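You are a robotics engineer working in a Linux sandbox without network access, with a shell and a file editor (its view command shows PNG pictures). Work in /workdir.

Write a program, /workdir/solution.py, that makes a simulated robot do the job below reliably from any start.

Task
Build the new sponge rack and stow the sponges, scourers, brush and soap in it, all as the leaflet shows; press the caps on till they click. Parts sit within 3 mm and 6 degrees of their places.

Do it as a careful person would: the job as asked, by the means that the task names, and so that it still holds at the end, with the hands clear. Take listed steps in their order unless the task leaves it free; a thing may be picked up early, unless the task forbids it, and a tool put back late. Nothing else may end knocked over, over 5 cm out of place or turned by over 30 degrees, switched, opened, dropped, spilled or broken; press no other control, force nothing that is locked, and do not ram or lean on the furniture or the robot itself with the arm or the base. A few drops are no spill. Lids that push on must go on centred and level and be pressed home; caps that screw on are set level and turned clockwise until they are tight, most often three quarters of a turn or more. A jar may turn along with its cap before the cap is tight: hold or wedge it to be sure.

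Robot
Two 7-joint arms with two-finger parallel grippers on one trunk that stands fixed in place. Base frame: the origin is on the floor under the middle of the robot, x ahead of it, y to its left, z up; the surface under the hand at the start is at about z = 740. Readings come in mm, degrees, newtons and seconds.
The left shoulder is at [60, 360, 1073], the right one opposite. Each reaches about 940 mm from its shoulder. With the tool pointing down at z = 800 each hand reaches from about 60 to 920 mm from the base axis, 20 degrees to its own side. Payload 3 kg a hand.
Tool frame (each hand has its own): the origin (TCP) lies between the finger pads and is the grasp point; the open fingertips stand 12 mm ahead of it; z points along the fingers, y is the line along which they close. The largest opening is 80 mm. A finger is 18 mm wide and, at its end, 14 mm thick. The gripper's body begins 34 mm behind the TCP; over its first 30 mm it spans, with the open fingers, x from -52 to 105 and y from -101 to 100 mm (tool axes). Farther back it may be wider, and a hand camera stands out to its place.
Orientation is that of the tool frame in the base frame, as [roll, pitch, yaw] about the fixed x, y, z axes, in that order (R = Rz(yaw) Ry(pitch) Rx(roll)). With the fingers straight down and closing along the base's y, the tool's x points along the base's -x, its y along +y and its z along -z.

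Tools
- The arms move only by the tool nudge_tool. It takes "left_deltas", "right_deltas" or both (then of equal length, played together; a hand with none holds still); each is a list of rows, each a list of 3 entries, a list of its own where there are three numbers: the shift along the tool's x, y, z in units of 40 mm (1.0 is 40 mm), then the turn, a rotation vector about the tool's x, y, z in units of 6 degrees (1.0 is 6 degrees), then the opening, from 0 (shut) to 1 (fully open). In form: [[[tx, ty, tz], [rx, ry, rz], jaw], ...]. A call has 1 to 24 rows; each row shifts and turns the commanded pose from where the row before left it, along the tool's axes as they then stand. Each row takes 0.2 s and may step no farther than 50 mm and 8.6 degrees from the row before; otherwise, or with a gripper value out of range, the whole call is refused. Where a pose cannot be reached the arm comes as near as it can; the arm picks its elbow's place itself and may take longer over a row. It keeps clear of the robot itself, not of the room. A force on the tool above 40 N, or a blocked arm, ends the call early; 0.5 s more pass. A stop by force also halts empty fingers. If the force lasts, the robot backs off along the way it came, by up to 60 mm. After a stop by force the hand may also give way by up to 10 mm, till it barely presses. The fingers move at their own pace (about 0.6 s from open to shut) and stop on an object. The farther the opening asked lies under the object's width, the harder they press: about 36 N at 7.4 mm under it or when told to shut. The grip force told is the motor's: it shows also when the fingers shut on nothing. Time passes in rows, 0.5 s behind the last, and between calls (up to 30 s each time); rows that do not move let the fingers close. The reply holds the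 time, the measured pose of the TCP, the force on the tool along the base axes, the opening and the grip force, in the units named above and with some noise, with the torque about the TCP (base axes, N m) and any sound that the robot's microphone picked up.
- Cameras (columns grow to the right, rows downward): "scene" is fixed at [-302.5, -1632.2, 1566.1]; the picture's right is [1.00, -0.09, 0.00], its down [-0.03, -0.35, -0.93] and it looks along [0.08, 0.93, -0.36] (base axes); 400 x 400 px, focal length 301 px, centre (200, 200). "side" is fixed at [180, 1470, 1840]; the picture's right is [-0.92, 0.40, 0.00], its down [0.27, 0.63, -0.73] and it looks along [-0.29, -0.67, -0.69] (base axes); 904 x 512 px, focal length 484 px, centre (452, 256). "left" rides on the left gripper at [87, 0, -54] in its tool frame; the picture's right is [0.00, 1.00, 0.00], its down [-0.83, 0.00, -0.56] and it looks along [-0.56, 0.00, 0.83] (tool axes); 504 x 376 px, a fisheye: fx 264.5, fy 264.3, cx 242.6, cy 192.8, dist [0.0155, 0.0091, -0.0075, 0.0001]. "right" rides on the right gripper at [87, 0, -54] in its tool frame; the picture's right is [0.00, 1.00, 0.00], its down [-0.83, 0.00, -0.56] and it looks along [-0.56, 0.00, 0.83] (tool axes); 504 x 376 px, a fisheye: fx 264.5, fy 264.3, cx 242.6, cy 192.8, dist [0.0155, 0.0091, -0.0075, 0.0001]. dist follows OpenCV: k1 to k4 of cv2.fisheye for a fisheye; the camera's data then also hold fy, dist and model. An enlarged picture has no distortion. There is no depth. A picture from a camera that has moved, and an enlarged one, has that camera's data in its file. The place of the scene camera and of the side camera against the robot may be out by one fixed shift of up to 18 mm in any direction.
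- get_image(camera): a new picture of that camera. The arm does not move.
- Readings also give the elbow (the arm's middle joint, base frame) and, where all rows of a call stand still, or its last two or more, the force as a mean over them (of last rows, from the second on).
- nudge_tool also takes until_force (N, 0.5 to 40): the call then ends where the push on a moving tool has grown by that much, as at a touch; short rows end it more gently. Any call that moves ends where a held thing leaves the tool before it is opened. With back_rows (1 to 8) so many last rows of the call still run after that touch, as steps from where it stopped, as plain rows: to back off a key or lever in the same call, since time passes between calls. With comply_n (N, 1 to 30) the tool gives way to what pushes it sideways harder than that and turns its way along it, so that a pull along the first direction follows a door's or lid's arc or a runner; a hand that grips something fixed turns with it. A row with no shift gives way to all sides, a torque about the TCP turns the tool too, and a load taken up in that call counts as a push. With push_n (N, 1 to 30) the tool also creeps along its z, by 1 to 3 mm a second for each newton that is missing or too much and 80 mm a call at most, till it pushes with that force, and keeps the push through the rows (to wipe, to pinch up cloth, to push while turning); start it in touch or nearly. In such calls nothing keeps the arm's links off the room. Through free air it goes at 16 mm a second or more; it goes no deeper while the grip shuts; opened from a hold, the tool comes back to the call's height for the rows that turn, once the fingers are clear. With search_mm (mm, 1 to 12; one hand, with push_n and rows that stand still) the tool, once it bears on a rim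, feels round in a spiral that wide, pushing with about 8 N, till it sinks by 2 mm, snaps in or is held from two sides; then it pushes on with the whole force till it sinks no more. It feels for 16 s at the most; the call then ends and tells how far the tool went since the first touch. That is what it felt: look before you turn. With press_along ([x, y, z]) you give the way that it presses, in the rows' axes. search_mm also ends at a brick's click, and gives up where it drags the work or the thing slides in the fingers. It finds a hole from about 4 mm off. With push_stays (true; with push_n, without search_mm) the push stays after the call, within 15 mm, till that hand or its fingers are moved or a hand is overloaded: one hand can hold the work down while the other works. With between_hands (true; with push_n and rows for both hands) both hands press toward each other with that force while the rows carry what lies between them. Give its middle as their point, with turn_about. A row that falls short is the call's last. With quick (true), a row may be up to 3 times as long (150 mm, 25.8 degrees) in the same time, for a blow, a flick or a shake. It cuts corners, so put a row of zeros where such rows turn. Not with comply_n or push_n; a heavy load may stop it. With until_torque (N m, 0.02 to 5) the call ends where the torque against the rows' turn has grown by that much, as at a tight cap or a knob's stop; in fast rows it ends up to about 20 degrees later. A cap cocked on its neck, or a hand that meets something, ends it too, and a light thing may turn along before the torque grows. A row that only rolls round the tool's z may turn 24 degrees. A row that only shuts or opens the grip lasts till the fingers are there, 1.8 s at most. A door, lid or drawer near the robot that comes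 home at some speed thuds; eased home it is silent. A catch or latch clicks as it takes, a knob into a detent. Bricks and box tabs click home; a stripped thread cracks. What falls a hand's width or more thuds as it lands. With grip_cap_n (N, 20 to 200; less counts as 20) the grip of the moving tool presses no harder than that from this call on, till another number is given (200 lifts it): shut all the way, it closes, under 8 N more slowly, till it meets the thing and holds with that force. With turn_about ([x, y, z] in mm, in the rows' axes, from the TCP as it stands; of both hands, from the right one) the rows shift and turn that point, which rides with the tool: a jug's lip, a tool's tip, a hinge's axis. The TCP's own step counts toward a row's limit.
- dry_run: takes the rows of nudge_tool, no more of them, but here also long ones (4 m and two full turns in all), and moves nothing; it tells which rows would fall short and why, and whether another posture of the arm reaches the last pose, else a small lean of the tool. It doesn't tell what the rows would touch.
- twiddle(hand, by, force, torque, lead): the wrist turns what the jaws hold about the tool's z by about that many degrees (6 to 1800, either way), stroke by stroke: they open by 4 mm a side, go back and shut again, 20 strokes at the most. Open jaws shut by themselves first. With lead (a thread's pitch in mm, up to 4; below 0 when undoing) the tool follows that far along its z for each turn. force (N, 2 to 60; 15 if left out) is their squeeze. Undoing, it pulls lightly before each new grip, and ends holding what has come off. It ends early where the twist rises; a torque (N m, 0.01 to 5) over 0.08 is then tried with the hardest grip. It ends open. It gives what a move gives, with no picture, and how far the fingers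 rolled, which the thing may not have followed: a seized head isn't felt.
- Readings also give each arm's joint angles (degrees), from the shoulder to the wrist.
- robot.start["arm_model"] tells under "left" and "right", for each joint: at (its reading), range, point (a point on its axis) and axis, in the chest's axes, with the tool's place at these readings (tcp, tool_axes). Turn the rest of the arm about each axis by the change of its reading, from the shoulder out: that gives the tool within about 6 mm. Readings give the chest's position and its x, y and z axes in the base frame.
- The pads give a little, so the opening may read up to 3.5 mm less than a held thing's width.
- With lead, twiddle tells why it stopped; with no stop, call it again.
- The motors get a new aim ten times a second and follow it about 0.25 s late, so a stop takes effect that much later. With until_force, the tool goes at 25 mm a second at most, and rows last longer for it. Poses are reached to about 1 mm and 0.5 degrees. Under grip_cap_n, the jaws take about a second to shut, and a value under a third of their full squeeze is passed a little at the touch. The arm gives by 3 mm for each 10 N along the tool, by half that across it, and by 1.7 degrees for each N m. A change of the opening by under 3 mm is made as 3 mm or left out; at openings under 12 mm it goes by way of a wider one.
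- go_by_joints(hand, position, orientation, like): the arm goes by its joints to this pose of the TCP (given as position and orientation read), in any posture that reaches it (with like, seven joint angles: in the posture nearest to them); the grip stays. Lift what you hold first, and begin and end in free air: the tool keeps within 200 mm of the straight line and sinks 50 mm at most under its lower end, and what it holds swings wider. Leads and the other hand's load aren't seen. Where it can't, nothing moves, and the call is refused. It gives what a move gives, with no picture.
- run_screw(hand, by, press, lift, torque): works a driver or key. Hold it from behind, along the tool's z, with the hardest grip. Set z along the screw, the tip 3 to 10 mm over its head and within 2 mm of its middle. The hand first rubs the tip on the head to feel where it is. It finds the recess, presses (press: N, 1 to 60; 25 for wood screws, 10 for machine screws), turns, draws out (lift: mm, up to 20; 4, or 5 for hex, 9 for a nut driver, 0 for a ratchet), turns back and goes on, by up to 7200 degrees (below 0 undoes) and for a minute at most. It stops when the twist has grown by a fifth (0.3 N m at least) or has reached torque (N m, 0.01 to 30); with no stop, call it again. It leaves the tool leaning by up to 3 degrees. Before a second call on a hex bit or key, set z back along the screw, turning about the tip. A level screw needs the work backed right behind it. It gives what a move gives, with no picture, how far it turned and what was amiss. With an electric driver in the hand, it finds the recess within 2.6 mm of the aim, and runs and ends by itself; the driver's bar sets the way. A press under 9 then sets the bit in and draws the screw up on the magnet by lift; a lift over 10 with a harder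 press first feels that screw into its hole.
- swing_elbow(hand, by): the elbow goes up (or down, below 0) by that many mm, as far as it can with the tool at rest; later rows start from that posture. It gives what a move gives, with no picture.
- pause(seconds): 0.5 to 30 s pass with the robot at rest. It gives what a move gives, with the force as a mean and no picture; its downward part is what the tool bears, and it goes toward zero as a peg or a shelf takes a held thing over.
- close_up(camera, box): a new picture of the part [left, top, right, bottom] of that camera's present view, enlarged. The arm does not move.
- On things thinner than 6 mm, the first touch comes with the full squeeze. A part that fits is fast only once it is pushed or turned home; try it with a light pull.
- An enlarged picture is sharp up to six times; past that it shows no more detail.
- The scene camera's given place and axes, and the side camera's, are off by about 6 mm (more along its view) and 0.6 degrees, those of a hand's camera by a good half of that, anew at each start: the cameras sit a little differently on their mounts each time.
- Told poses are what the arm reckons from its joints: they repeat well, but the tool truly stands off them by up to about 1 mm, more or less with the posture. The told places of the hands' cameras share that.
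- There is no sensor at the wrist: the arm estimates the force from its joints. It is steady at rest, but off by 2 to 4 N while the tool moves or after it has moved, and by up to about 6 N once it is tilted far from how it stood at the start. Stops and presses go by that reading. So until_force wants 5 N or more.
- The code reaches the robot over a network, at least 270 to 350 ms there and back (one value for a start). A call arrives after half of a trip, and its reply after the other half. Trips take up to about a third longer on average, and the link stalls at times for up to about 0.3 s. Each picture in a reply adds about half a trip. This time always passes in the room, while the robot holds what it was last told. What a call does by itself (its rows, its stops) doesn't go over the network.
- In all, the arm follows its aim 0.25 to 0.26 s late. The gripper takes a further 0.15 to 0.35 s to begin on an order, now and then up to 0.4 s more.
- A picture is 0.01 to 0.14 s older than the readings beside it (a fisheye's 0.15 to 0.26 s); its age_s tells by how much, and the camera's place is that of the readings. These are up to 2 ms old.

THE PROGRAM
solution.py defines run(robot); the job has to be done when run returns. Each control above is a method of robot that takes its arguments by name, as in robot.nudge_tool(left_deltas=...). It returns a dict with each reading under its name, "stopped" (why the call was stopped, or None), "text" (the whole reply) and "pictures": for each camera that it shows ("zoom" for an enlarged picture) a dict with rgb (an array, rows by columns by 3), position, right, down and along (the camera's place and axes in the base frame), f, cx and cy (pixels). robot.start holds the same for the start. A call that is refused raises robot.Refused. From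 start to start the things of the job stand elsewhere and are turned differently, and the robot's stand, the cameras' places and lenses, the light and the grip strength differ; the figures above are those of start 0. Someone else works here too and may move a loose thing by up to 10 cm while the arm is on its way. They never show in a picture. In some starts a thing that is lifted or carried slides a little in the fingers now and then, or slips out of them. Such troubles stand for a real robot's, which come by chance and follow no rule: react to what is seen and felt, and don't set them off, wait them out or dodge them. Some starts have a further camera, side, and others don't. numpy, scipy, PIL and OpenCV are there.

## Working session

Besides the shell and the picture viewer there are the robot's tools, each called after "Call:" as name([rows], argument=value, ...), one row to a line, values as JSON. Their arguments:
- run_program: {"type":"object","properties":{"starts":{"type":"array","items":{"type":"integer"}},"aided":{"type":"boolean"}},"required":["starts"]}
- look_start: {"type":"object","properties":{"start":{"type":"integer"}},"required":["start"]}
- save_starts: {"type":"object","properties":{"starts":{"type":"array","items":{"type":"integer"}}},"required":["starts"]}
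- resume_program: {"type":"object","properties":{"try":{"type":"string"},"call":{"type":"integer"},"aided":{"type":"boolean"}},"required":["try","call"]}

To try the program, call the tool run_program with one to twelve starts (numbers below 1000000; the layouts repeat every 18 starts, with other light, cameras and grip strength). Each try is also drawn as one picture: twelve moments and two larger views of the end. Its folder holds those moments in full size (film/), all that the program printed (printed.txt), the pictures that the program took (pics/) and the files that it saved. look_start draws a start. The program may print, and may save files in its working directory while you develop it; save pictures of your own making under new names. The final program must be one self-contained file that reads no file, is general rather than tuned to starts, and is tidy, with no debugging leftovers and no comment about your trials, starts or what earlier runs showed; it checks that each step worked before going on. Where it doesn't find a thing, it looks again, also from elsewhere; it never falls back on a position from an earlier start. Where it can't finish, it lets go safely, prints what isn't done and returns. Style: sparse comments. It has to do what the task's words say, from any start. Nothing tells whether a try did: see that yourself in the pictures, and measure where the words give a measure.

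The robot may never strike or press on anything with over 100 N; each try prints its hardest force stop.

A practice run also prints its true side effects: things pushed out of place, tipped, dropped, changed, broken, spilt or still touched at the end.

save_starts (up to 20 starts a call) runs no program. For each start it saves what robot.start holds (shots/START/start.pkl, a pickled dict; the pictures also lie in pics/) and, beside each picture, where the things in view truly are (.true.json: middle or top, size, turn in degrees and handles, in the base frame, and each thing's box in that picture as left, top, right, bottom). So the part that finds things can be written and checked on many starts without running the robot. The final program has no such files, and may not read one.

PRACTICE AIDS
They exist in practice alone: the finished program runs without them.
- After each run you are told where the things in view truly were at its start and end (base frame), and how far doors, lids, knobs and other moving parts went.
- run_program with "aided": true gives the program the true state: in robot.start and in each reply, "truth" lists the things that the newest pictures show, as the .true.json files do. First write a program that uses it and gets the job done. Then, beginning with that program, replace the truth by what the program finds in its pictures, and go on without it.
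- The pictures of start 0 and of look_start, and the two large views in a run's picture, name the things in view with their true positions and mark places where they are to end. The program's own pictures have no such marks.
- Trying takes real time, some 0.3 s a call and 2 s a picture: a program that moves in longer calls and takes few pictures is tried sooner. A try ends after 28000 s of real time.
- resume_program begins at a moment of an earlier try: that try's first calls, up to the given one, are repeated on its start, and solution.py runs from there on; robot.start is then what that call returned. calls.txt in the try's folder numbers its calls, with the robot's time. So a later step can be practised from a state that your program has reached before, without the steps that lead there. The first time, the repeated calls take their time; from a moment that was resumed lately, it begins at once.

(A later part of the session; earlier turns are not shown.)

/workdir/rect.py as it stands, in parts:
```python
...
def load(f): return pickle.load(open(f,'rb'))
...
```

```bash
cd /workdir; cat src/f_job.py
```

```text
# ---------------------------------------------------------------- planning

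LIFT, HOVER = 45.0, 35.0
NEAR = 135.0    # a thing within this distance of a grip may be in the hand's way
LEEWAYS = 1.9, 1.9, 2.0, 2.1, 2.4, 3.0, 7.5     # how far off a thing may sit, by the efforts to set it right


@dataclass(eq=False)
class Slot:
    """A place in the rack: by a point on the part that bears it, or between two such parts."""
    kind: Kind
    parents: list
    x: float
    height: float           # of its underside above the base's
    depth: float = 0.0      # how far it slides into or onto its parents
    thing: Thing = None
    tries: int = 0
    efforts: int = 0
    done: bool = False
    true: bool = False      # it sits within the job's limits
    allowance: np.ndarray = field(default_factory=lambda: np.eye(4))

    @property
    def guided(self):
        return self.depth > 0 or self.kind is PAN

    @property
    def leeway(self):
        """Less for the lower sponges, which the upper ones may shift a little."""
        return LEEWAYS[min(self.efforts, 6)] * (0.68 if self.kind in (YELLOW, RED) else 1)

    @property
    def goal(self):
        if not self.parents:
            return self.thing.pose
        first = self.parents[0]
        points = [apply(p.thing.pose, (0, 0, 0 if p.kind.period else p.kind.high[2])) for p in self.parents]
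        yaw = heading(first.goal[:3, 0])
        if len(points) > 1 or first.kind.period:
            yaw += wrap(heading(points[1] - points[0] if len(points) > 1 else first.thing.pose[:3, 0]) - yaw, 180)
        halfway = (first.goal + first.thing.pose)[:3, 3] / 2    # between where the parent belongs and where it is
        x, y, _ = np.mean(points, 0) if self.depth else halfway
        return flat(x, y, halfway[2] - first.height + self.height, yaw) @ shift(self.x)


def leaflet_steps(base):
    """The leaflet's steps in order; x runs to the right as seen from the rack's teal front."""
    base = Slot(BASE, [], 0, 0, thing=base)
    pan = Slot(PAN, [base], 0, 7)
    short = [Slot(SHORT_POST, [base], x, 7, 20) for x in (-PITCH, PITCH)]
    lower = Slot(SPONGE_BASKET, short, 0, 31, 32)
    sponges = [Slot(kind, [lower], x, height) for kind, x, height in
               ((YELLOW, -58, 34), (RED, 58, 34), (GREEN, -58, 62), (BLUE, 58, 58))]
    tall = [Slot(TALL_POST, [below], 0, 61, 18) for below in short]
    upper = Slot(BRUSH_BASKET, tall, 0, 129, 24)
    caps = [Slot(CAP, [below], 0, 159, 10) for below in tall]
    rest = [Slot(kind, [upper], x, 132) for kind, x in ((SCOURER, 87), (SCOURER, 29), (BRUSH, -29), (SOAP, -87))]
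    return [[pan], short, [lower], sponges[:2], sponges[2:], tall, [upper], caps, rest]


@dataclass
class Way:
    """Which hand takes a thing, how, and where it is put down."""
    arm: Arm
    grip: np.ndarray
    width: float
    opening: float              # of the fingers as they come
    parting: float = OPEN       # and as they go
    goal: np.ndarray = None
    depth: float = 0.0
    final: bool = False


def alike(kind, pose):
    """All poses in which the thing sits as it does in this one."""
    return [pose @ turn(Z, yaw) for yaw in range(0, 360, kind.period or 15)]


def miss(kind, pose, goal):
    """How a thing misses its goal: sideways, by its highest corner, and in degrees."""
    turned = min(gap(pose, same)[1] for same in alike(kind, goal)) if kind.period else angle(pose[:3, 2], goal[:3, 2])
    high = abs(apply(pose, kind.hull) - apply(goal, kind.hull))[:, 2].max()
    return (apply(pose, kind.middle) - apply(goal, kind.middle)) * [1, 1, 0], high, turned


def backed(tool, distance):
    """The tool drawn back as nearly upward as it can without its fingers moving sideways."""
    return shift(*distance * unit(Z - tool[:3, 1] * tool[2, 1])) @ tool


def overhead(tool):
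    """The tool straight above, clear of any loose thing."""
    return raised(tool, max(0, 5 - Space(floor=TALLEST).clearance(tool, np.append(finger_boxes(OPEN), HAND, 0))))


def grips(kind, pose):
    """Ways to take the thing where it lies, as (cost, tool in its frame, width)."""
    lying = 35 < tilt(pose) < 145
    across = heading(np.cross(pose[2, :3], Z)) + 90 if 1 < tilt(pose) < 179 else 0
    backs = (0, 3, 5.5) if kind.rolls and lying else (0, 2.5, 4) if kind.soft else (0, 2.5, 5.5, 9) if kind is CAP else (0,)
    found = []
    for rank, (point, way, width) in (*enumerate(kind.holds), *enumerate(kind.ends if lying else (), 4)):
        yaws = (way, way + 180) if way is not None else across + np.arange(0, 360, 180 if lying else 15)
        leans = range(-180, 180, 15) if kind.rolls else range(-45, 46, 15) if way is None else (0, -10, 10, -20, 20)
        for yaw, lean, back in itertools.product(yaws, leans, backs):
            cost = 4 * rank + 0.6 * abs(lean) + back + back ** 2 / 2 + 2 * kind.soft * max(0, abs(point[0]) - 20)
            found.append((cost, tool_down(point, yaw, lean), back, width))
    if kind in (CAP, SHORT_POST) and lying:
        for yaw, flip, back in itertools.product(range(0, 360, 15), (90, -90), (3, 6.5, 10, 12) if kind is CAP else (3, 6.5, 9)):
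            found.append((76 + 2 * back, flat(*kind.middle, across + yaw) @ turn(X, flip), back, kind.high[2]))
    for cost, grip, back, width in found:
        tool = pose @ grip @ shift(z=-3)
        slant = angle(tool[:3, 2], -Z)
        if slant < 50 and abs(tool[2, 1]) < 0.5:
            corner = 9 * (abs(tool[2, 0]) - tool[2, 2] - 1)    # how much deeper a slanted fingertip reaches
            tool = raised(tool, back + corner) if lying else tool @ shift(z=-back)
            yield cost + 0.4 * slant + 60 * abs(tool[2, 1]), inverse(pose) @ tool, width


def remembered(method):
    """Keeps a method's answers for a pose and whatever else it is given."""
    def recall(self, pose, *rest):
        key = method, pose.round(1).tobytes(), *rest
        if key not in self.memory:
            self.memory[key] = method(self, pose, *rest)
        return self.memory[key]
    return recall


class Planner:
    """Finds a hand, a grip and a route for a thing; daring adds to all clearances."""

    def __init__(self, scene, thing, favourite, space=None, daring=0.0):
        self.scene, self.thing, self.kind = scene, thing, thing.kind
        self.favourite, self.daring = favourite, daring
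        self.space = space or scene.space(thing)
        self.itself = Space([thing.kind.cloud], floor=-np.inf)
        self.memory = {}

    @remembered
    def room(self, tool, opening):
        """The clearance of the tool at a thing and on its way there; the hand's counts less than the fingers'."""
        least = self.space.FAR
        for pose in tool, backed(tool, 12), backed(tool, 30):
            if least > -self.daring:
                least = min(least, self.space.clearance(pose, finger_boxes(opening)), self.space.clearance(pose, HAND) - 3)
        return least + self.daring

    @remembered
    def posture(self, tool, arm):
        joints = arm.posture(tool)
        return joints if joints is not None and self.space.spares(arm, joints) else None

    def passes(self, pose, grip, opening):
        """Whether fingers that far open come and go without catching on the thing itself."""
        return all(self.itself.clearance(inverse(pose) @ backed(pose @ grip, distance), finger_boxes(opening)) > 0.5
                   for distance in (0, 12, 24))

    @remembered
    def opening(self, grip, width, pose):
        """The best opening to come with, as (what its tightness costs, opening), or None."""
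        pose = np.reshape(pose, (4, 4))
        if self.itself.clearance(grip, HAND) > 1:
            rooms = [(min(self.room(pose @ grip, width + spare), spare / 2), spare) for spare in (8, 13, 4, 20, 28)]
            for room, spare in sorted(rooms, key=lambda option: -round(min(option[0], 10), 1)):
                jaws = np.array([((-9, 9), np.array([-0.5, 0.5]) * (width + spare), (-34, 10))])
                if room > 0.5 and self.space.clearance(pose @ grip, jaws) > 0 and self.passes(pose, grip, width + 0.75 * spare):
                    return 5 * max(0, 6 - room), min(width + spare, OPEN)

    def picks(self, pose, limit=lambda: np.inf):
        """Ways to take the thing from that pose, with their costs, as long as these stay under the limit."""
        options = []
        for (cost, grip, width), arm in itertools.product(grips(self.kind, pose), self.scene.arms):
            tool = pose @ grip
            way = tool[:3, 3] - arm.shoulder
            cost += abs(wrap(heading(tool[:3, 1]) - 90 - heading(way))) / 10 + max(0, norm(way[:2]) - 650) / 10 + 3 * arm.crowding(tool)
            cost += sum(8 + 14 * (gap(tool, old)[1] < 20) for other, old in self.thing.attempts if other is arm)
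            failures = sum(norm((tool - old)[:3, 3]) < 8 and abs(tool[:3, 1] @ old[:3, 1]) > 0.94
                           and angle(tool[:3, 2], old[:3, 2]) < 25 for _, old in self.thing.attempts)
            if failures < 2 or self.daring > 0:
                options.append((cost + 25 * failures + 30 * (arm is not self.favourite), arm, grip, width))
        for cost, arm, grip, width in sorted(options, key=lambda option: option[0]):
            opening = cost < limit() and self.opening(grip, width, tuple(pose.flat))
            if opening and cost + opening[0] < limit() and all(self.posture(tool, arm) is not None for tool in (pose @ grip, overhead(pose @ grip))):
                yield cost + opening[0], Way(arm, grip, width, opening[1])

    def can_pick(self):
        return any(self.picks(self.thing.pose))

    def way(self, goals, depth=0.0, pose=None):
        """The best way to one of the goals, from where the thing is or from that pose."""
        pose = self.thing.pose if pose is None else pose
        least, best = np.inf, None
        for cost, way in self.picks(pose, lambda: least - 3):
            way.depth = depth
            for extra, goal, parting in sorted(self.endings(way, pose, goals), key=lambda ending: ending[0]):
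                if cost + extra < least - 3 and self.carries(way, pose @ way.grip, goal @ way.grip):
                    least, best, way.goal, way.parting = cost + extra, way, goal, parting
        return best

    def endings(self, way, pose, goals):
        """The goals at which the fingers can let go, as (cost, goal, opening)."""
        parting = next((way.width + spare for spare in (6, 14, 30) if self.passes(goals[0], way.grip, way.width + 0.8 * spare)), None)
        for goal in goals if parting else ():
            room = self.room(goal @ way.grip, parting)
            if room > 0.3:
                yield gap(pose, goal)[1] / 10 + 6 * max(0, 4 - room), goal, parting

    def carries(self, way, start, end, joints=None):
        arm, lifted, above = way.arm, raised(start, LIFT), raised(end, way.depth + HOVER)
        if self.posture(end, arm) is None:
            return False
        joints = self.space.trace(arm, self.posture(start, arm) if joints is None else joints, between(start, lifted, 30))
        route = joints is not None and self.space.route(arm, lifted, joints, above, way.width, (self.kind, way.grip))
        return bool(route) and self.space.trace(arm, route[1], between(above, end, 30)) is not None

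    def spots(self, near, shun=()):
        """Roomy places on the mats, handy ones first."""
        reach = norm(self.kind.hull[:, :2]).max() + 4
        grids = [apply(pose, box(*(np.arange(-h, h, 10) for h in half - reach - 15), (0,)).reshape(-1, 3)) for pose, half in self.scene.mats]
        spots, points = np.vstack([np.zeros((0, 3)), *grids]), self.space.points
        room = cKDTree(points[points[:, 2] > MAT + 2, :2]).query(spots[:, :2])[0] - reach
        chosen = []
        for k in np.argsort(norm(spots - near) / 5 - np.minimum(room, 90)):
            apart = all(norm((spots[k] - other)[:2]) > NEAR + self.kind.size + 5 for other in shun)
            if room[k] > 8 and apart and all(norm(spots[k] - other) > 60 for other in chosen):
                chosen.append(spots[k])
        return chosen[:6]

    def rests(self, spots):
        """Ways to put the thing down at the spots, upright if possible; an upturned one is tipped to fall on its side."""
        kind, poses = self.kind, []
        for degrees in (110, 120) if tilt(self.thing.pose) > 135 else (0, 90) if kind.rolls else (0,):
            yaws = range(0, 360 if degrees else kind.period or 1, 45)
            poses += [flat(*spot, yaw) @ kind.tipped(degrees) for spot in spots for yaw in yaws]
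        return filter(None, (self.way(alike(kind, pose)) for pose in poses))

    def aside(self, *shun):
        """A way to a place on a mat that is away from these points."""
        return next(self.rests(self.spots(self.thing.centre, shun)), None)

    def lanes(self):
        """Short, clear ways over the worktop for the thing, as (a frame at its rear end that points ahead, its last pose)."""
        pose, hull = self.thing.pose, self.thing.outline()
        ground = cv2.convexHull(np.float32(np.vstack([*self.scene.fixed, self.scene.base.outline()])[:, :2]))
        lying = self.kind.rolls and 35 < tilt(pose) < 145
        yaws = heading(pose[:3, 2 if lying else 0]) + np.arange(0, 360, 180 if lying else 90 if self.kind.period else 30)
        for distance, yaw in itertools.product((40, 60, 80), yaws):
            lane = flat(*self.thing.centre[:2], hull[:, 2].min(), yaw)
            low, high = (bound(apply(inverse(lane), hull), 0) for bound in (np.min, np.max))
            goal = shift(*distance * lane[:3, 0]) @ pose
            if (self.space.clearance(lane, np.column_stack([low * [0, 1, 0] + 6 * Z, high + distance * X])[None]) > -1
                    and cv2.pointPolygonTest(ground, goal[:2, 3].tolist(), False) > 0):
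                yield lane @ shift(low[0]), goal

    def shove(self, goals, depth):
        """A way to slide a low thing with the shut fingertips, to where it can be taken better."""
        pose, stuck = self.thing.pose, not self.can_pick()
        for lane, goal in self.lanes() if np.ptp(self.thing.outline()[:, 2]) < 45 else ():
            if not (any(self.picks(goal)) if stuck else self.way(goals, depth, goal)):
                continue
            for (back, yaw), height, arm in itertools.product(((13, 0), (13, 180), (18, 90), (18, -90)), (17, 25), self.scene.arms):
                grip = inverse(pose) @ lane @ tool_down((-back, 0, height), yaw)
                path = between(pose @ grip, goal @ grip, 10) + [pose @ grip, overhead(pose @ grip)]
                if all(self.room(tool, 0) > 1.5 and self.posture(tool, arm) is not None for tool in path):
                    return Way(arm, grip, 0, 0, goal=goal)

    def detour(self, goals, depth):
        """A way to a place on a mat from where the thing can be taken better."""
        pose = self.thing.pose
        for way in self.rests(self.spots((pose + goals[0])[:3, 3] / 2)) if self.can_pick() else ():
            if tilt(pose) > 135 or self.way(goals, depth, way.goal):
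                return way
```

```bash
cd /workdir; cat src/c_parts.py; cat src/d_arm.py
```

```text
# ---------------------------------------------------------------- the parts (origin: middle of the underside)

def ring(radius, z, n=48):
    t = np.linspace(0, 2 * np.pi, n + 1)
    return np.column_stack([radius * np.cos(t), radius * np.sin(t), np.full(n + 1, float(z))])


def lathe(*profile):
    return np.vstack([ring(r, z) for r, z in profile])


def oblong(a, b, corner, z):
    """A closed line round a rectangle of half sides a and b."""
    arcs = ring(corner, z, 24)
    sides = ((1, 1), (-1, 1), (-1, -1), (1, -1))
    line = np.vstack([arcs[6 * k:6 * k + 7] + [i * (a - corner), j * (b - corner), 0] for k, (i, j) in enumerate(sides)])
    return np.vstack([line, line[:1]])


def box(xs, ys, zs):
    return np.array(list(itertools.product(xs, ys, zs)), float)


@dataclass(eq=False)
class Kind:
    name: str
    shape: Shape
    period: int = 180           # degrees of turn after which it looks the same; 0 if it is round
    holds: tuple = ()           # (point between the pads, the hand's heading or None for any, width)
    ends: tuple = ()            # further holds for when it lies on its side
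    soft: bool = False          # it gives in the grip
    rolls: bool = False         # it may lie on its side
    falls: bool = False         # after a fall it may lie on its side
    ball: bool = False          # its outline hardly tells how it is turned
    airy: bool = False          # one can see through it
    good: float = 0.3           # the share of its edges that agree where it truly is
    rough: float = 0.5          # how well its outline is known
    spacing: float = 4.1        # of the points that stand for it when clearances are reckoned
    sketch: Shape = None        # as much of its shape as it takes to search for it

    def __post_init__(self):
        self.low, self.high = self.shape.points.min(0), self.shape.points.max(0)
        self.middle = np.array([0, 0, self.high[2] / 2])
        self.size = norm(self.shape.points - self.middle).max()
        self.cloud = self.shape.cloud(self.spacing)
        self.sketch = self.sketch or self.shape
        self.hull = self.shape.points[ConvexHull(self.shape.points).vertices]

    def turn_for(self, distance):
        """The turn, in degrees, that moves its outline about that far."""
        return 0 if self.ball else min(np.degrees(distance / self.size), 20)

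    def lies(self, level, fallen=False):
        """The ways it can rest at that level, upright or on its side."""
        step = min(np.degrees(8 / self.size), 30)
        if not fallen:
            return [flat(0, 0, level, yaw) for yaw in np.arange(0, self.period or 1, 30 if self.rolls else step)]
        return [flat(0, 0, level, yaw) @ self.tipped(90) for yaw in np.arange(0, 180 if self.period == 180 else 360, step)]

    def tipped(self, degrees):
        pose = turn(X, degrees) @ shift(*-self.middle)
        return raised(pose, -apply(pose, self.hull)[:, 2].min())

    def doubts(self, pose):
        """Turns about its middle that a rough look may have missed."""
        axis = pose[:3, 2]
        if self is SOAP:
            return [turn(axis, degrees) for degrees in range(20, 360, 20)]
        if self.ball:
            return [turn(way) for way in ring(35, 0, 6)[:6]]
        if self is CAP:
            return [swing(axis, way) for way in box(*[(-1, 0, 1)] * 3) if way.any()]
        if self.rolls:
            props = (-30, -15, 15, 30) if abs(axis[2]) < 0.7 else ()
            return ([turn(way, degrees) for way in (X, Y) for degrees in (-20, 20)]
                    + [raised(turn(unit(np.cross(Z, axis)), degrees), self.size * abs(degrees) / 60) for degrees in props])
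        return []


def base_shape():
    def rib(x, y, a, b):
        return np.vstack([oblong(a, b, 0.8, 7), oblong(a, b, 0.8, 12.2), oblong(a - 0.7, b - 0.7, 0.3, 13)]) + [x, y, 0]

    shape = Shape().rim(oblong(150, 55, 0.3, 7), Z).body(box((-40, 40), (-55, -49.5), (7, 13.7)), 'teal')
    shape.body(rib(114, 0, 1.7, 30), 'dark').body(rib(-114, 0, 1.7, 30), 'dark')
    for i in (1, -1):
        shape.body(rib(i * 80, 45.8, 20, 1.7), 'dark').body(rib(i * 80, -45.8, 20, 1.7), 'dark')
        shape.body(lathe((12.5, 7), (12.5, 27)) + i * PITCH * X, None)
        for radius, z in (12.5, 27), (10.3, 27), (8.5, 25.2):
            shape.rim(ring(radius, z) + i * PITCH * X, Z)
    return shape.add('wire', box((-150, 150), (-55, 55), (6, 7)), None)


def leaflet_shape(height, rows):
    lean = shift(z=6.5) @ turn(X, 60)
    shape = Shape().rim(apply(lean, [(-210, height, 0), (-210, 0, 0), (210, 0, 0), (210, height, 0)]))
    for x in np.linspace(-201, 201, 5):
        shape.wire(*apply(lean, [(x, 3, 0), (x, 3 + 88.3 * rows, 0)]), 0.6, 'dark')
    for y in 3 + 88.3 * np.arange(rows + 1):
        shape.wire(*apply(lean, [(-201, y, 0), (201, y, 0)]), 0.6, 'dark')
    board = apply(lean, box((-211, 211), (0, 300), (-6, 0)))
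    return shape.add('wire', board, None).add('wire', box((-211, 211), (0, 190), (0, 4)), None)


def pan_shape():
    shape = Shape().rim(oblong(110.4, 42.2, 8.6, 16), Z).rim(oblong(108.4, 40.2, 6.6, 16), Z)
    return shape.rim(oblong(109.5, 41.3, 8, 8), cue=None).rim(oblong(108.5, 40.2, 7, 0), cue=None)


def post(name, shoulder, top, hold):
    shape = Shape().body(lathe((7.3, 0), (8, 0.7), (8, shoulder - 0.5), (7.5, shoulder)))
    shape.body(lathe((5, shoulder), (5, top - 1.5), (3.5, top))).rim(ring(3.5, top), Z).rim(ring(7.7, shoulder), Z)
    ends = [((0, 0, z), None, width) for z, width in ((23, 16), (10, 16), (top - 11, 10))]
    return Kind(f'{name} post', shape, 0, [((0, 0, hold), None, 16)], ends, rolls=True, good=0.5)


def basket(name, dividers):
    shape = Shape().add('wire', box((-112, 112), (-44, 44), (2, 3)), None)
    for i in (1, -1):
        shape.body(lathe((9.5, 16), (9.5, 30)) + i * PITCH * X).rim(ring(5.5, 30) + i * PITCH * X, Z)
    for z, i in itertools.product((28.5, 16.5, 1.6), (1, -1)):
        shape.wire((-112, i * 46.1, z), (112, i * 46.1, z), 1.35).wire((i * 116, -42, z), (i * 116, 42, z), 1.35)
    for x, z in itertools.product(dividers, (16.5, 28.5)):
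        shape.wire((x, -43, z), (x, 43, z), 1.2)
    sketch = Shape().body(box((-116, 116), (-46, 46), (2, 28)), 'mesh')
    return Kind(f'{name} basket', shape, 180, [((0, 0, 22.5), 90, 2.4)], airy=True, good=0.4, sketch=sketch)


def sponge(colour, height):
    layers = (41.6, 24.8, 0), (43.6, 26.8, 2), (43.6, 26.8, height - 8), (42.8, 25.9, height)
    shape = Shape().body(np.vstack([oblong(a, b, 5, z) for a, b, z in layers]), colour)
    holds = [((x, 0, height - 6), 0, 53) for x in (0, -10, 10, -20, 20, -29, 29, -38, 38)]
    return Kind(f'{colour} sponge', shape, 180, holds, soft=True, falls=True, good=0.55, rough=0.9)


def cap_shape():
    body = lathe((10.1, 0), (10.6, 0.5), (10.6, 16.8), (9.9, 18.8), (8.1, 19.7))
    return Shape().body(body, 'teal').rim(ring(5, 0), -Z).add('wire', body)


def soap_shape():
    shape = Shape().body(lathe((19, 0), (21.1, 2), (21.1, 62), (19, 67), (12.7, 74.7)))
    shape.body(lathe((10.7, 74.7), (10.7, 84.1)), 'teal').body(lathe((8.5, 94.5), (8.5, 99.8), (6.5, 102.8)), 'teal')
    return shape.body(Shape().wire((0, -5, 98.4), (0, -19.5, 97.4), 2.7).points, 'teal')


def brush_shape():
    shape = Shape().body(lathe((21, 22.3), (21, 28.2), (18, 31)), 'wood')
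    shape.body(lathe((11.5, 31), (13, 52), (9, 56)), 'wood').rim(ring(9, 56), Z)
    return shape.body(lathe((20, 0), (18, 22)), None)


def scourer_shape():
    t = np.radians(np.arange(-90, 91, 15))
    return Shape().body(lathe(*zip(7 + 16.8 * np.cos(t), 15.8 + 18.4 * np.sin(t))), 'grain')


PITCH = 134.0
BASE = Kind('base', base_shape(), 360, sketch=base_shape().only(slice(4)))
LEAFLET = Kind('leaflet', leaflet_shape(298, 3), 360, rough=1.5, spacing=9, sketch=leaflet_shape(95, 1).only(slice(-2)))
PAN = Kind('drip pan', pan_shape(), 180,
           [((x, y, z), 0, 2) for z in (14, 17) for x in (0, -22, 22, -44, 44) for y in (41, -41)],
           good=0.5, spacing=1.7, sketch=Shape().rim(oblong(110.4, 42.2, 8.6, 16), cue='light'))
POSTS = SHORT_POST, TALL_POST = post('short', 40, 72, 39), post('tall', 84, 108, 76)
SPONGE_BASKET, BRUSH_BASKET = basket('sponge', [0]), basket('brush', [0, -58, 58])
TRAYS = PAN, SPONGE_BASKET, BRUSH_BASKET
YELLOW, GREEN, RED, BLUE = sponge('yellow', 28), sponge('green', 28), sponge('red', 24), sponge('blue', 22)
CAP = Kind('cap', cap_shape(), 0, [((0, 0, 11), None, 21)], rolls=True, good=0.5, rough=0.35,
           sketch=cap_shape().only(slice(2)))
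SOAP = Kind('soap', soap_shape(), 360, [((0, 0, 85), None, 21), ((0, 0, 50), None, 42)], rolls=True, good=0.45,
            ends=[((0, 0, 25), None, 42)], sketch=soap_shape().only(slice(1, None)))
BRUSH = Kind('brush', brush_shape(), 0, [((0, 0, 48.5), None, 25)], rolls=True, good=0.45)
SCOURER = Kind('scourer', scourer_shape(), 0, [((0, 0, 20), None, 44)], soft=True, ball=True, good=0.5, rough=1.5)
STOCK = [SPONGE_BASKET, BRUSH_BASKET, YELLOW, GREEN, RED, BLUE, BRUSH, SOAP, CAP, CAP, SCOURER, SCOURER,
         PAN, TALL_POST, TALL_POST, SHORT_POST, SHORT_POST]


# ---------------------------------------------------------------- the arms

OPEN, HIGH = 80.0, 1100.0
CAMERA = frame(np.column_stack([Y, [-0.8276, 0, -0.5613], [-0.5613, 0, 0.8276]]), (87, 0, -54))
PICTURE = np.array([504, 376])
HAND = np.array([((-25, 25), (-103, 103), (-112, -34)), ((-53, -24), (-19, 19), (-84, -43)),
                 ((25, 80), (-12, 12), (-98, -66)), ((74, 100), (-23, 23), (-84, -46)),
                 ((100, 115), (-23, 23), (-78, -52)), ((-47, 47), (-47, 47), (-280, -107)),
                 ((-20, 20), (-103, 103), (-160, -107))], float)


def finger_boxes(opening):
    parts = ((9, 0, 14, -6, 12), (10, 8, 20, -15, -6), (11, 12, 26, -36, -15))
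    return np.array([((-x, x), sorted((s * (opening / 2 + y0), s * (opening / 2 + y1))), (z0, z1))
                     for s in (1, -1) for x, y0, y1, z0, z1 in parts])


def pads_shape(opening):
    line = np.array([(9.3, 1, 8.85), (9.3, 9.8, 8.85), (9.3, 9.8, -5.9), (9.3, 8.4, -5.9), (-9.3, 8.4, -5.9), (-9.3, 1, -5.9)])
    line[:, 1] += opening / 2
    return Shape().rim(line[::-1], cue='dark').rim(line * [1, -1, 1], cue='dark')


class Arm:
    def __init__(self, robot, side):
        self.robot, self.side = robot, side
        self.sign = 1 if side == 'left' else -1
        model = robot.start['arm_model'][side]
        chest = frame(np.transpose(robot.start['chest axes']), robot.start['chest position'])
        self.zero, self.limits = np.array(model['at']), np.array(model['range'])
        self.pivots = apply(chest, model['point'])
        self.axes = np.array(model['axis']) @ chest[:3, :3].T
        self.tcp = chest @ frame(np.transpose(model['tool_axes']), model['tcp'])
        self.shoulder = self.pivots[0]
        self.lens = robot.start['pictures'][side]
        self.mount = np.eye(4)
        self.heard = ''
        self.read(robot.start)
        self.aim = self.pose.copy()
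        self.jaw = OPEN

    def read(self, reply):
        position, angles, joints, self.width, self.squeeze = (
            reply[f'{self.side}_{name}'] for name in ('position', 'orientation', 'joint angles', 'width', 'grasp_force'))
        self.pose = frame(Rotation.from_euler('xyz', angles, degrees=True).as_matrix(), position)
        self.joints, self.reply = np.array(joints), reply
        self.heard += str(reply.get('heard', ''))

    def call(self, control, **arguments):
        try:
            return getattr(self.robot, control)(**arguments)
        except self.robot.Refused as refusal:
            self.aim = self.pose.copy()
            raise Trouble(f'{control} was refused: {refusal}') from None

    def chain(self, joints):
        """The tool's pose, and each joint's pivot and axis."""
        turns = Rotation.from_rotvec(self.axes * (joints - self.zero)[:, None], degrees=True).as_matrix()
        axes, at, pivots, spins = np.eye(3), np.zeros(3), np.empty((7, 3)), np.empty((7, 3))
        for k, step in enumerate(turns):
            pivots[k], spins[k] = axes @ self.pivots[k] + at, axes @ self.axes[k]
            axes = axes @ step
            at = pivots[k] - axes @ self.pivots[k]
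        return frame(axes, at) @ self.tcp, pivots, spins

    def reach(self, goal, joints, rounds=8, margin=3, eased=0):
        """Joint angles for the goal, by the least motion from these, or None."""
        low, high = self.limits[:, 0] + margin, self.limits[:, 1] - margin
        low[3] += 18
        low, high = np.minimum(low, joints), np.maximum(high, joints)
        for k in range(rounds):
            pose, pivots, axes = self.chain(joints)
            error = np.append((goal[:3, 3] - pose[:3, 3]) / 300, np.radians(rotvec(goal[:3, :3] @ pose[:3, :3].T)))
            if k and norm(error) < 0.004:
                return joints
            jacobian = np.vstack([np.cross(axes, pose[:3, 3] - pivots).T / 300, axes.T])
            pseudo = jacobian.T @ np.linalg.inv(jacobian @ jacobian.T + 1e-4 * np.eye(6))
            ease = (self.zero - joints) * [1, 1, 1, 1, 1, 1, 0] * (0.1 if k < eased else 0)
            step = np.degrees(pseudo @ error) + ease - pseudo @ jacobian @ ease
            joints = np.clip(joints + step / max(1, abs(step).max() / 20), low, high)
        return None

    def posture(self, goal):
        """Joint angles for the goal, wherever the arm comes from, or None."""
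        if norm(apply(goal, -210 * Z) - self.shoulder) > 800:
            return None
        bearing = heading(goal[:3, 3] - self.shoulder)
        swung = wrap(bearing - heading(self.tcp[:3, 3] - self.shoulder))
        roll = wrap(heading(goal[:3, 1]) - heading(self.tcp[:3, 1]) - swung)
        seed = self.zero + [swung * np.sign(self.axes[0, 2]), 0, 0, 0, 0, 0, roll * np.sign(self.axes[6, 2])]
        middle = self.limits[6].mean()
        seed[6] = middle + np.clip(wrap(seed[6] - middle), -150, 150)
        return self.reach(goal, seed, 20, 7, 5)

    def aloft(self, tool):
        """A pose high above that one, at an easy reach."""
        way = (tool[:3, 3] - self.shoulder) * [1, 1, 0]
        spot = self.shoulder * [1, 1, 0] + unit(way) * np.clip(norm(way), 380, 520) + HIGH * Z
        return tool_down(spot, heading(tool[:3, 1]) - 90)

    def crowding(self, tool):
        """By how much the wrist comes nearer to the other arm's shoulder than is sure to be possible."""
        wrist = apply(tool, -207 * Z)[:2]
        wrist += 88 * unit(self.shoulder[:2] - wrist)
        return max(0, 275 - norm(wrist - self.shoulder[:2] * [1, -1]))

    def balls(self, joints):
        """Centres and radii of balls that hold the wrist and the forearm."""
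        _, pivots, axes = self.chain(joints)
        wrist, elbow = pivots[5], pivots[3]
        centres = [wrist + axes[5] * k for k in (-55, 0, 55)] + [wrist + (elbow - wrist) * k for k in (0.3, 0.6, 1)]
        return np.array(centres), np.array([66, 72, 66, 85, 75, 75])

    def send(self, poses, **options):
        """Plays the poses as rows; tells whether all of them ran."""
        for k in range(0, len(poses), 24):
            rows = []
            for pose in poses[k:k + 24]:
                step = inverse(self.aim) @ pose
                rows.append([(step[:3, 3] / 40).tolist(), (rotvec(step) / 6).tolist(), self.jaw / OPEN])
                self.aim = pose
            self.read(self.call('nudge_tool', **{f'{self.side}_deltas': rows}, **options))
            if self.reply['stopped']:
                self.aim = self.pose.copy()
                return False
        return True

    def follow(self, poses, stride=30.0, **options):
        rows = [row for a, b in zip([self.aim] + poses, poses) for row in between(a, b, stride)]
        width = self.width
        if self.send(rows, **options):
            return True
        if 'left the tool' not in self.reply['stopped'] or abs(self.width - width) > 1.5:
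            return False
        done = np.argmin([np.dot(gap(self.pose, row), (1, 4)) for row in rows]) + 1    # a light squeeze was taken for none
        return self.follow(rows[done:], stride, **options)

    def go(self, *poses, stride=30.0):
        """Moves through free air and makes sure of getting there."""
        poses = list(poses)
        for _ in range(3):
            if not self.follow(poses, stride):
                raise Trouble(f'the {self.side} arm was stopped: {self.reply["stopped"]}')
            far, twisted = gap(self.pose, self.aim)
            if far < 2 and twisted < 1:
                return
            self.aim, poses = self.pose.copy(), poses[-1:]
        if far > 4 or twisted > 2:
            raise Trouble(f'the {self.side} arm fell short')

    def rejoin(self, goal):
        """Goes to the goal by the joints, into the usual posture."""
        angles = Rotation.from_matrix(goal[:3, :3]).as_euler('xyz', degrees=True)
        usual = self.posture(goal)
        self.read(self.call('go_by_joints', hand=self.side, position=goal[:3, 3].tolist(), orientation=angles.tolist(),
                            like=(self.zero if usual is None else usual).tolist()))
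        self.aim = self.pose.copy()

    def feel(self, goal, force=7.0, stride=3.0):
        """Moves slowly to the goal; tells whether it got there without a touch."""
        return self.follow([goal], stride, until_force=force)

    def grip(self, opening, force=200):
        self.jaw = float(np.clip(opening, 0, OPEN))
        for _ in range(3):
            if self.send([self.aim] * 3, grip_cap_n=force):
                return

    def zoom(self, low, high, distance=400.0):
        reply = self.call('close_up', camera=self.side, box=[int(n) for n in (*low, *high)])
        return View(reply['pictures']['zoom'], self.mount, distance)

    def look(self, points, margin=8.0, hide_fingers=True, sharp=False):
        """An enlarged picture of the place where the points are."""
        local = apply(inverse(self.pose @ CAMERA @ self.mount), points)
        sideways = norm(local[:, :2]) + 1e-9
        off = np.arctan2(sideways, local[:, 2])
        bent = off * (1 + np.polyval([*self.lens['dist'][::-1], 0], off ** 2))
        pixels = local[:, :2] * (bent / sideways * self.lens['f'])[:, None] + [self.lens['cx'], self.lens['cy']]
        pad = margin * self.lens['f'] / norm(local).min()
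        low, high = pixels.min(0) - pad, pixels.max(0) + pad
        grow = np.maximum(70 - (high - low), 0) / 2
        low, high = (np.clip(corner, 8, PICTURE - 8).round() for corner in (low - grow, high + grow))
        if (high - low).min() < 30:
            raise Trouble(f'the {self.side} camera does not face its mark')
        view = self.zoom(low, high, max(local[:, 2].mean(), 60))
        if sharp:
            size = (high - low) * 0.53
            corners = box(*np.transpose([low, high - size]), (0,))[:, :2]
            view.sharpen([self.zoom(corner, corner + size) for corner in corners])
        if hide_fingers:
            boxes = np.append(finger_boxes(self.width), [((-25, 25), (-70, 70), (-50, -34))], 0) + [-0.7, 0.7]
            for sides in boxes:
                view.hide(apply(view.told @ inverse(CAMERA), box(*sides)))
        return view


def between(a, b, stride, twist=7.0):
    far, twisted = gap(a, b)
    count = int(max(1, np.ceil(far / stride - 0.01), np.ceil(twisted / twist - 0.01)))
    spin = rotvec(inverse(a) @ b)
    return [frame((a @ turn(spin * t))[:3, :3], a[:3, 3] + (b - a)[:3, 3] * t) for t in np.arange(1, count + 1) / count]


def sweep(a, b, pivot, long_way=False):
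    """Poses from a to b on an arc round the pivot, turning about the vertical the short or the long way."""
    _, _, z, w = Rotation.from_matrix(b[:3, :3] @ a[:3, :3].T).as_quat()
    yaw = wrap(2 * np.degrees(np.arctan2(z, w)))
    yaw -= long_way * np.copysign(360, yaw)
    lean = rotvec(inverse(a) @ turn(Z, -yaw) @ b)
    ends = [np.array([norm((p[:3, 3] - pivot)[:2]), heading(p[:3, 3] - pivot), p[2, 3]]) for p in (a, b)]
    count = int(max(1, np.ceil(gap(a, b)[0] / 27), np.ceil(np.hypot(yaw, norm(lean)) / 6.8)))
    poses = []
    for t in np.arange(1, count + 1) / count:
        radius, bearing, height = ends[0] + (ends[1] - ends[0]) * t
        at = apply(flat(*pivot[:2], height, bearing), radius * X)
        poses.append(frame((turn(Z, yaw * t) @ a @ turn(lean * t))[:3, :3], at))
    return poses


class Space:
    """What is in the arms' way, as a cloud of points above a floor."""

    FAR = 25.0

    def __init__(self, clouds=(), floor=TABLE):
        self.points, self.floor = np.vstack([np.zeros((0, 3)), *clouds]), floor
        self.tree = cKDTree(self.points)

    def clearance(self, pose, boxes):
        """How far the boxes, given in that frame, stay from everything."""
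        middles, halves = boxes.mean(2), np.diff(boxes)[..., 0] / 2
        centres = apply(pose, middles)
        least = min(self.FAR, (centres[:, 2] - halves @ abs(pose[2, :3])).min() - self.floor)
        for middle, half, near in zip(middles, halves, self.tree.query_ball_point(centres, norm(halves) + self.FAR)):
            if near:
                least = min(least, (abs((self.points[near] - pose[:3, 3]) @ pose[:3, :3] - middle) - half).max(1).min())
        return least

    def room(self, tool, opening, load=None):
        """The least clearance of the fingers, the hand and its load, a (kind, grip)."""
        least = self.clearance(tool, np.append(finger_boxes(opening), HAND, 0))
        if load:
            kind, grip = load
            least = min(least, self.clearance(tool @ inverse(grip), np.column_stack([kind.low, kind.high])[None]))
        return least

    def spares(self, arm, joints):
        """Whether the arm keeps off the table, the things and the other arm's shoulder."""
        centres, radii = arm.balls(joints)
        room = np.minimum(centres[:, 2] - TABLE - 12, self.tree.query(centres, distance_upper_bound=99)[0]) - radii
        return room.min() > 8 and norm((centres[1] - arm.shoulder * [1, -1, 1])[:2]) > 235

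    def trace(self, arm, joints, poses):
        """The joint angles after following the poses, or None if the arm can't."""
        for pose in poses:
            joints = arm.reach(pose, joints)
            if joints is None or not self.spares(arm, joints):
                return None
        return joints

    def route(self, arm, start, joints, goal, opening, load=None):
        """A clear way from start to goal, up, across and down. Gives its poses and, from joint angles, the last ones."""
        first, last = (min(14, self.room(pose, opening, load)) - 1 for pose in (start, goal))
        for long_way in False, True:
            for height in min(start[2, 3], goal[2, 3]) + np.array([0, 35, 70, 110, 160, 220, 290]):
                a, b = (raised(p, max(height - p[2, 3], 0)) for p in (start, goal))
                legs = between(start, a, 30), sweep(a, b, arm.shoulder, long_way), between(b, goal, 30)
                if any(self.room(p, opening, load) < needed for leg, needed in zip(legs, (first, 13, last)) for p in leg):
                    continue
                poses = sum(legs, [])
                if joints is None:
                    return poses, None
                end = self.trace(arm, joints, poses)
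                if end is not None:
                    return poses, end
        return None
```

```bash
cd /workdir; ls runs/031_start111/pics | wc -l; ls runs/031_start111/pics | head; ls runs/031_start111/pics | tail -4; ls runs/031_start111/film; cat mont.py; awk '{print $4}' runs/031_start111/calls.txt | sort | uniq -c
```

```text
2552
000_left.json
000_left.png
000_right.json
000_right.png
000_scene.json
000_scene.png
000_side.json
000_side.png
007_zoom.json
007_zoom.png
989_zoom.json
989_zoom.png
992_zoom.json
992_zoom.png
00_0s.png
01_76s.png
02_229s.png
03_479s.png
04_936s.png
05_1291s.png
06_1768s.png
07_2425s.png
08_3334s.png
09_3890s.png
10_4544s.png
11_5201s.png
import sys
from PIL import Image, ImageDraw
def mont(files,out,cols=3,scale=1.0,crop=None,labels=None):
    ims=[Image.open(f).convert('RGB') for f in files]
    if crop: ims=[i.crop(crop) for i in ims]
    ims=[i.resize((int(i.width*scale),int(i.height*scale)),Image.LANCZOS) for i in ims]
    w=max(i.width for i in ims);h=max(i.height for i in ims)
    rows=(len(ims)+cols-1)//cols
    M=Image.new('RGB',(w*cols,h*rows))
    for k,i in enumerate(ims):
        M.paste(i,((k%cols)*w,(k//cols)*h))
        ImageDraw.Draw(M).text(((k%cols)*w+3,(k//cols)*h+3),labels[k] if labels else '/'.join(files[k].split('/')[-3:]),fill=(255,255,0))
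    M.save(out)
if __name__=='__main__':
    mont(sys.argv[4:],sys.argv[1],int(sys.argv[2]),float(sys.argv[3]))
   1272 close_up
     17 go_by_joints
   1183 nudge_tool
```

```bash
cd /workdir; cat > t47.py <<'E'
import json,glob,os,numpy as np,sys
d=sys.argv[1]
fs=sorted(glob.glob(d+'/pics/*_zoom.json'),key=lambda f:int(os.path.basename(f).split('_')[0]))
calls={int(l.split()[0]):float(l.split()[1]) for l in open(d+'/calls.txt')}
for f in fs:
    n=int(os.path.basename(f).split('_')[0])
    if int(sys.argv[2])<=n<=int(sys.argv[3]):
        j=json.load(open(f))
        print(n,calls.get(n),np.round(j['position']).tolist(),np.round(j['along'],2).tolist())
E
cat runs/031_start111/pics/989_zoom.json; ls runs/031_start111/pics | sed 's/_.*//' | sort -n | tail -1; awk '$2>2400 && $2<2410' runs/031_start111/calls.txt
```

```text
{"position": [504.5, 165.6, 1059.3], "right": [0.4992, 0.8665, -0.0036], "down": [0.7174, -0.4109, 0.5626], "along": [0.486, -0.2835, -0.8266], "f": 1527.8, "cx": 271.0, "cy": 491.2, "age_s": 0.182}2551
1026 2401.4 s nudge_tool
1027 2401.8 s close_up
1028 2409.7 s nudge_tool
```

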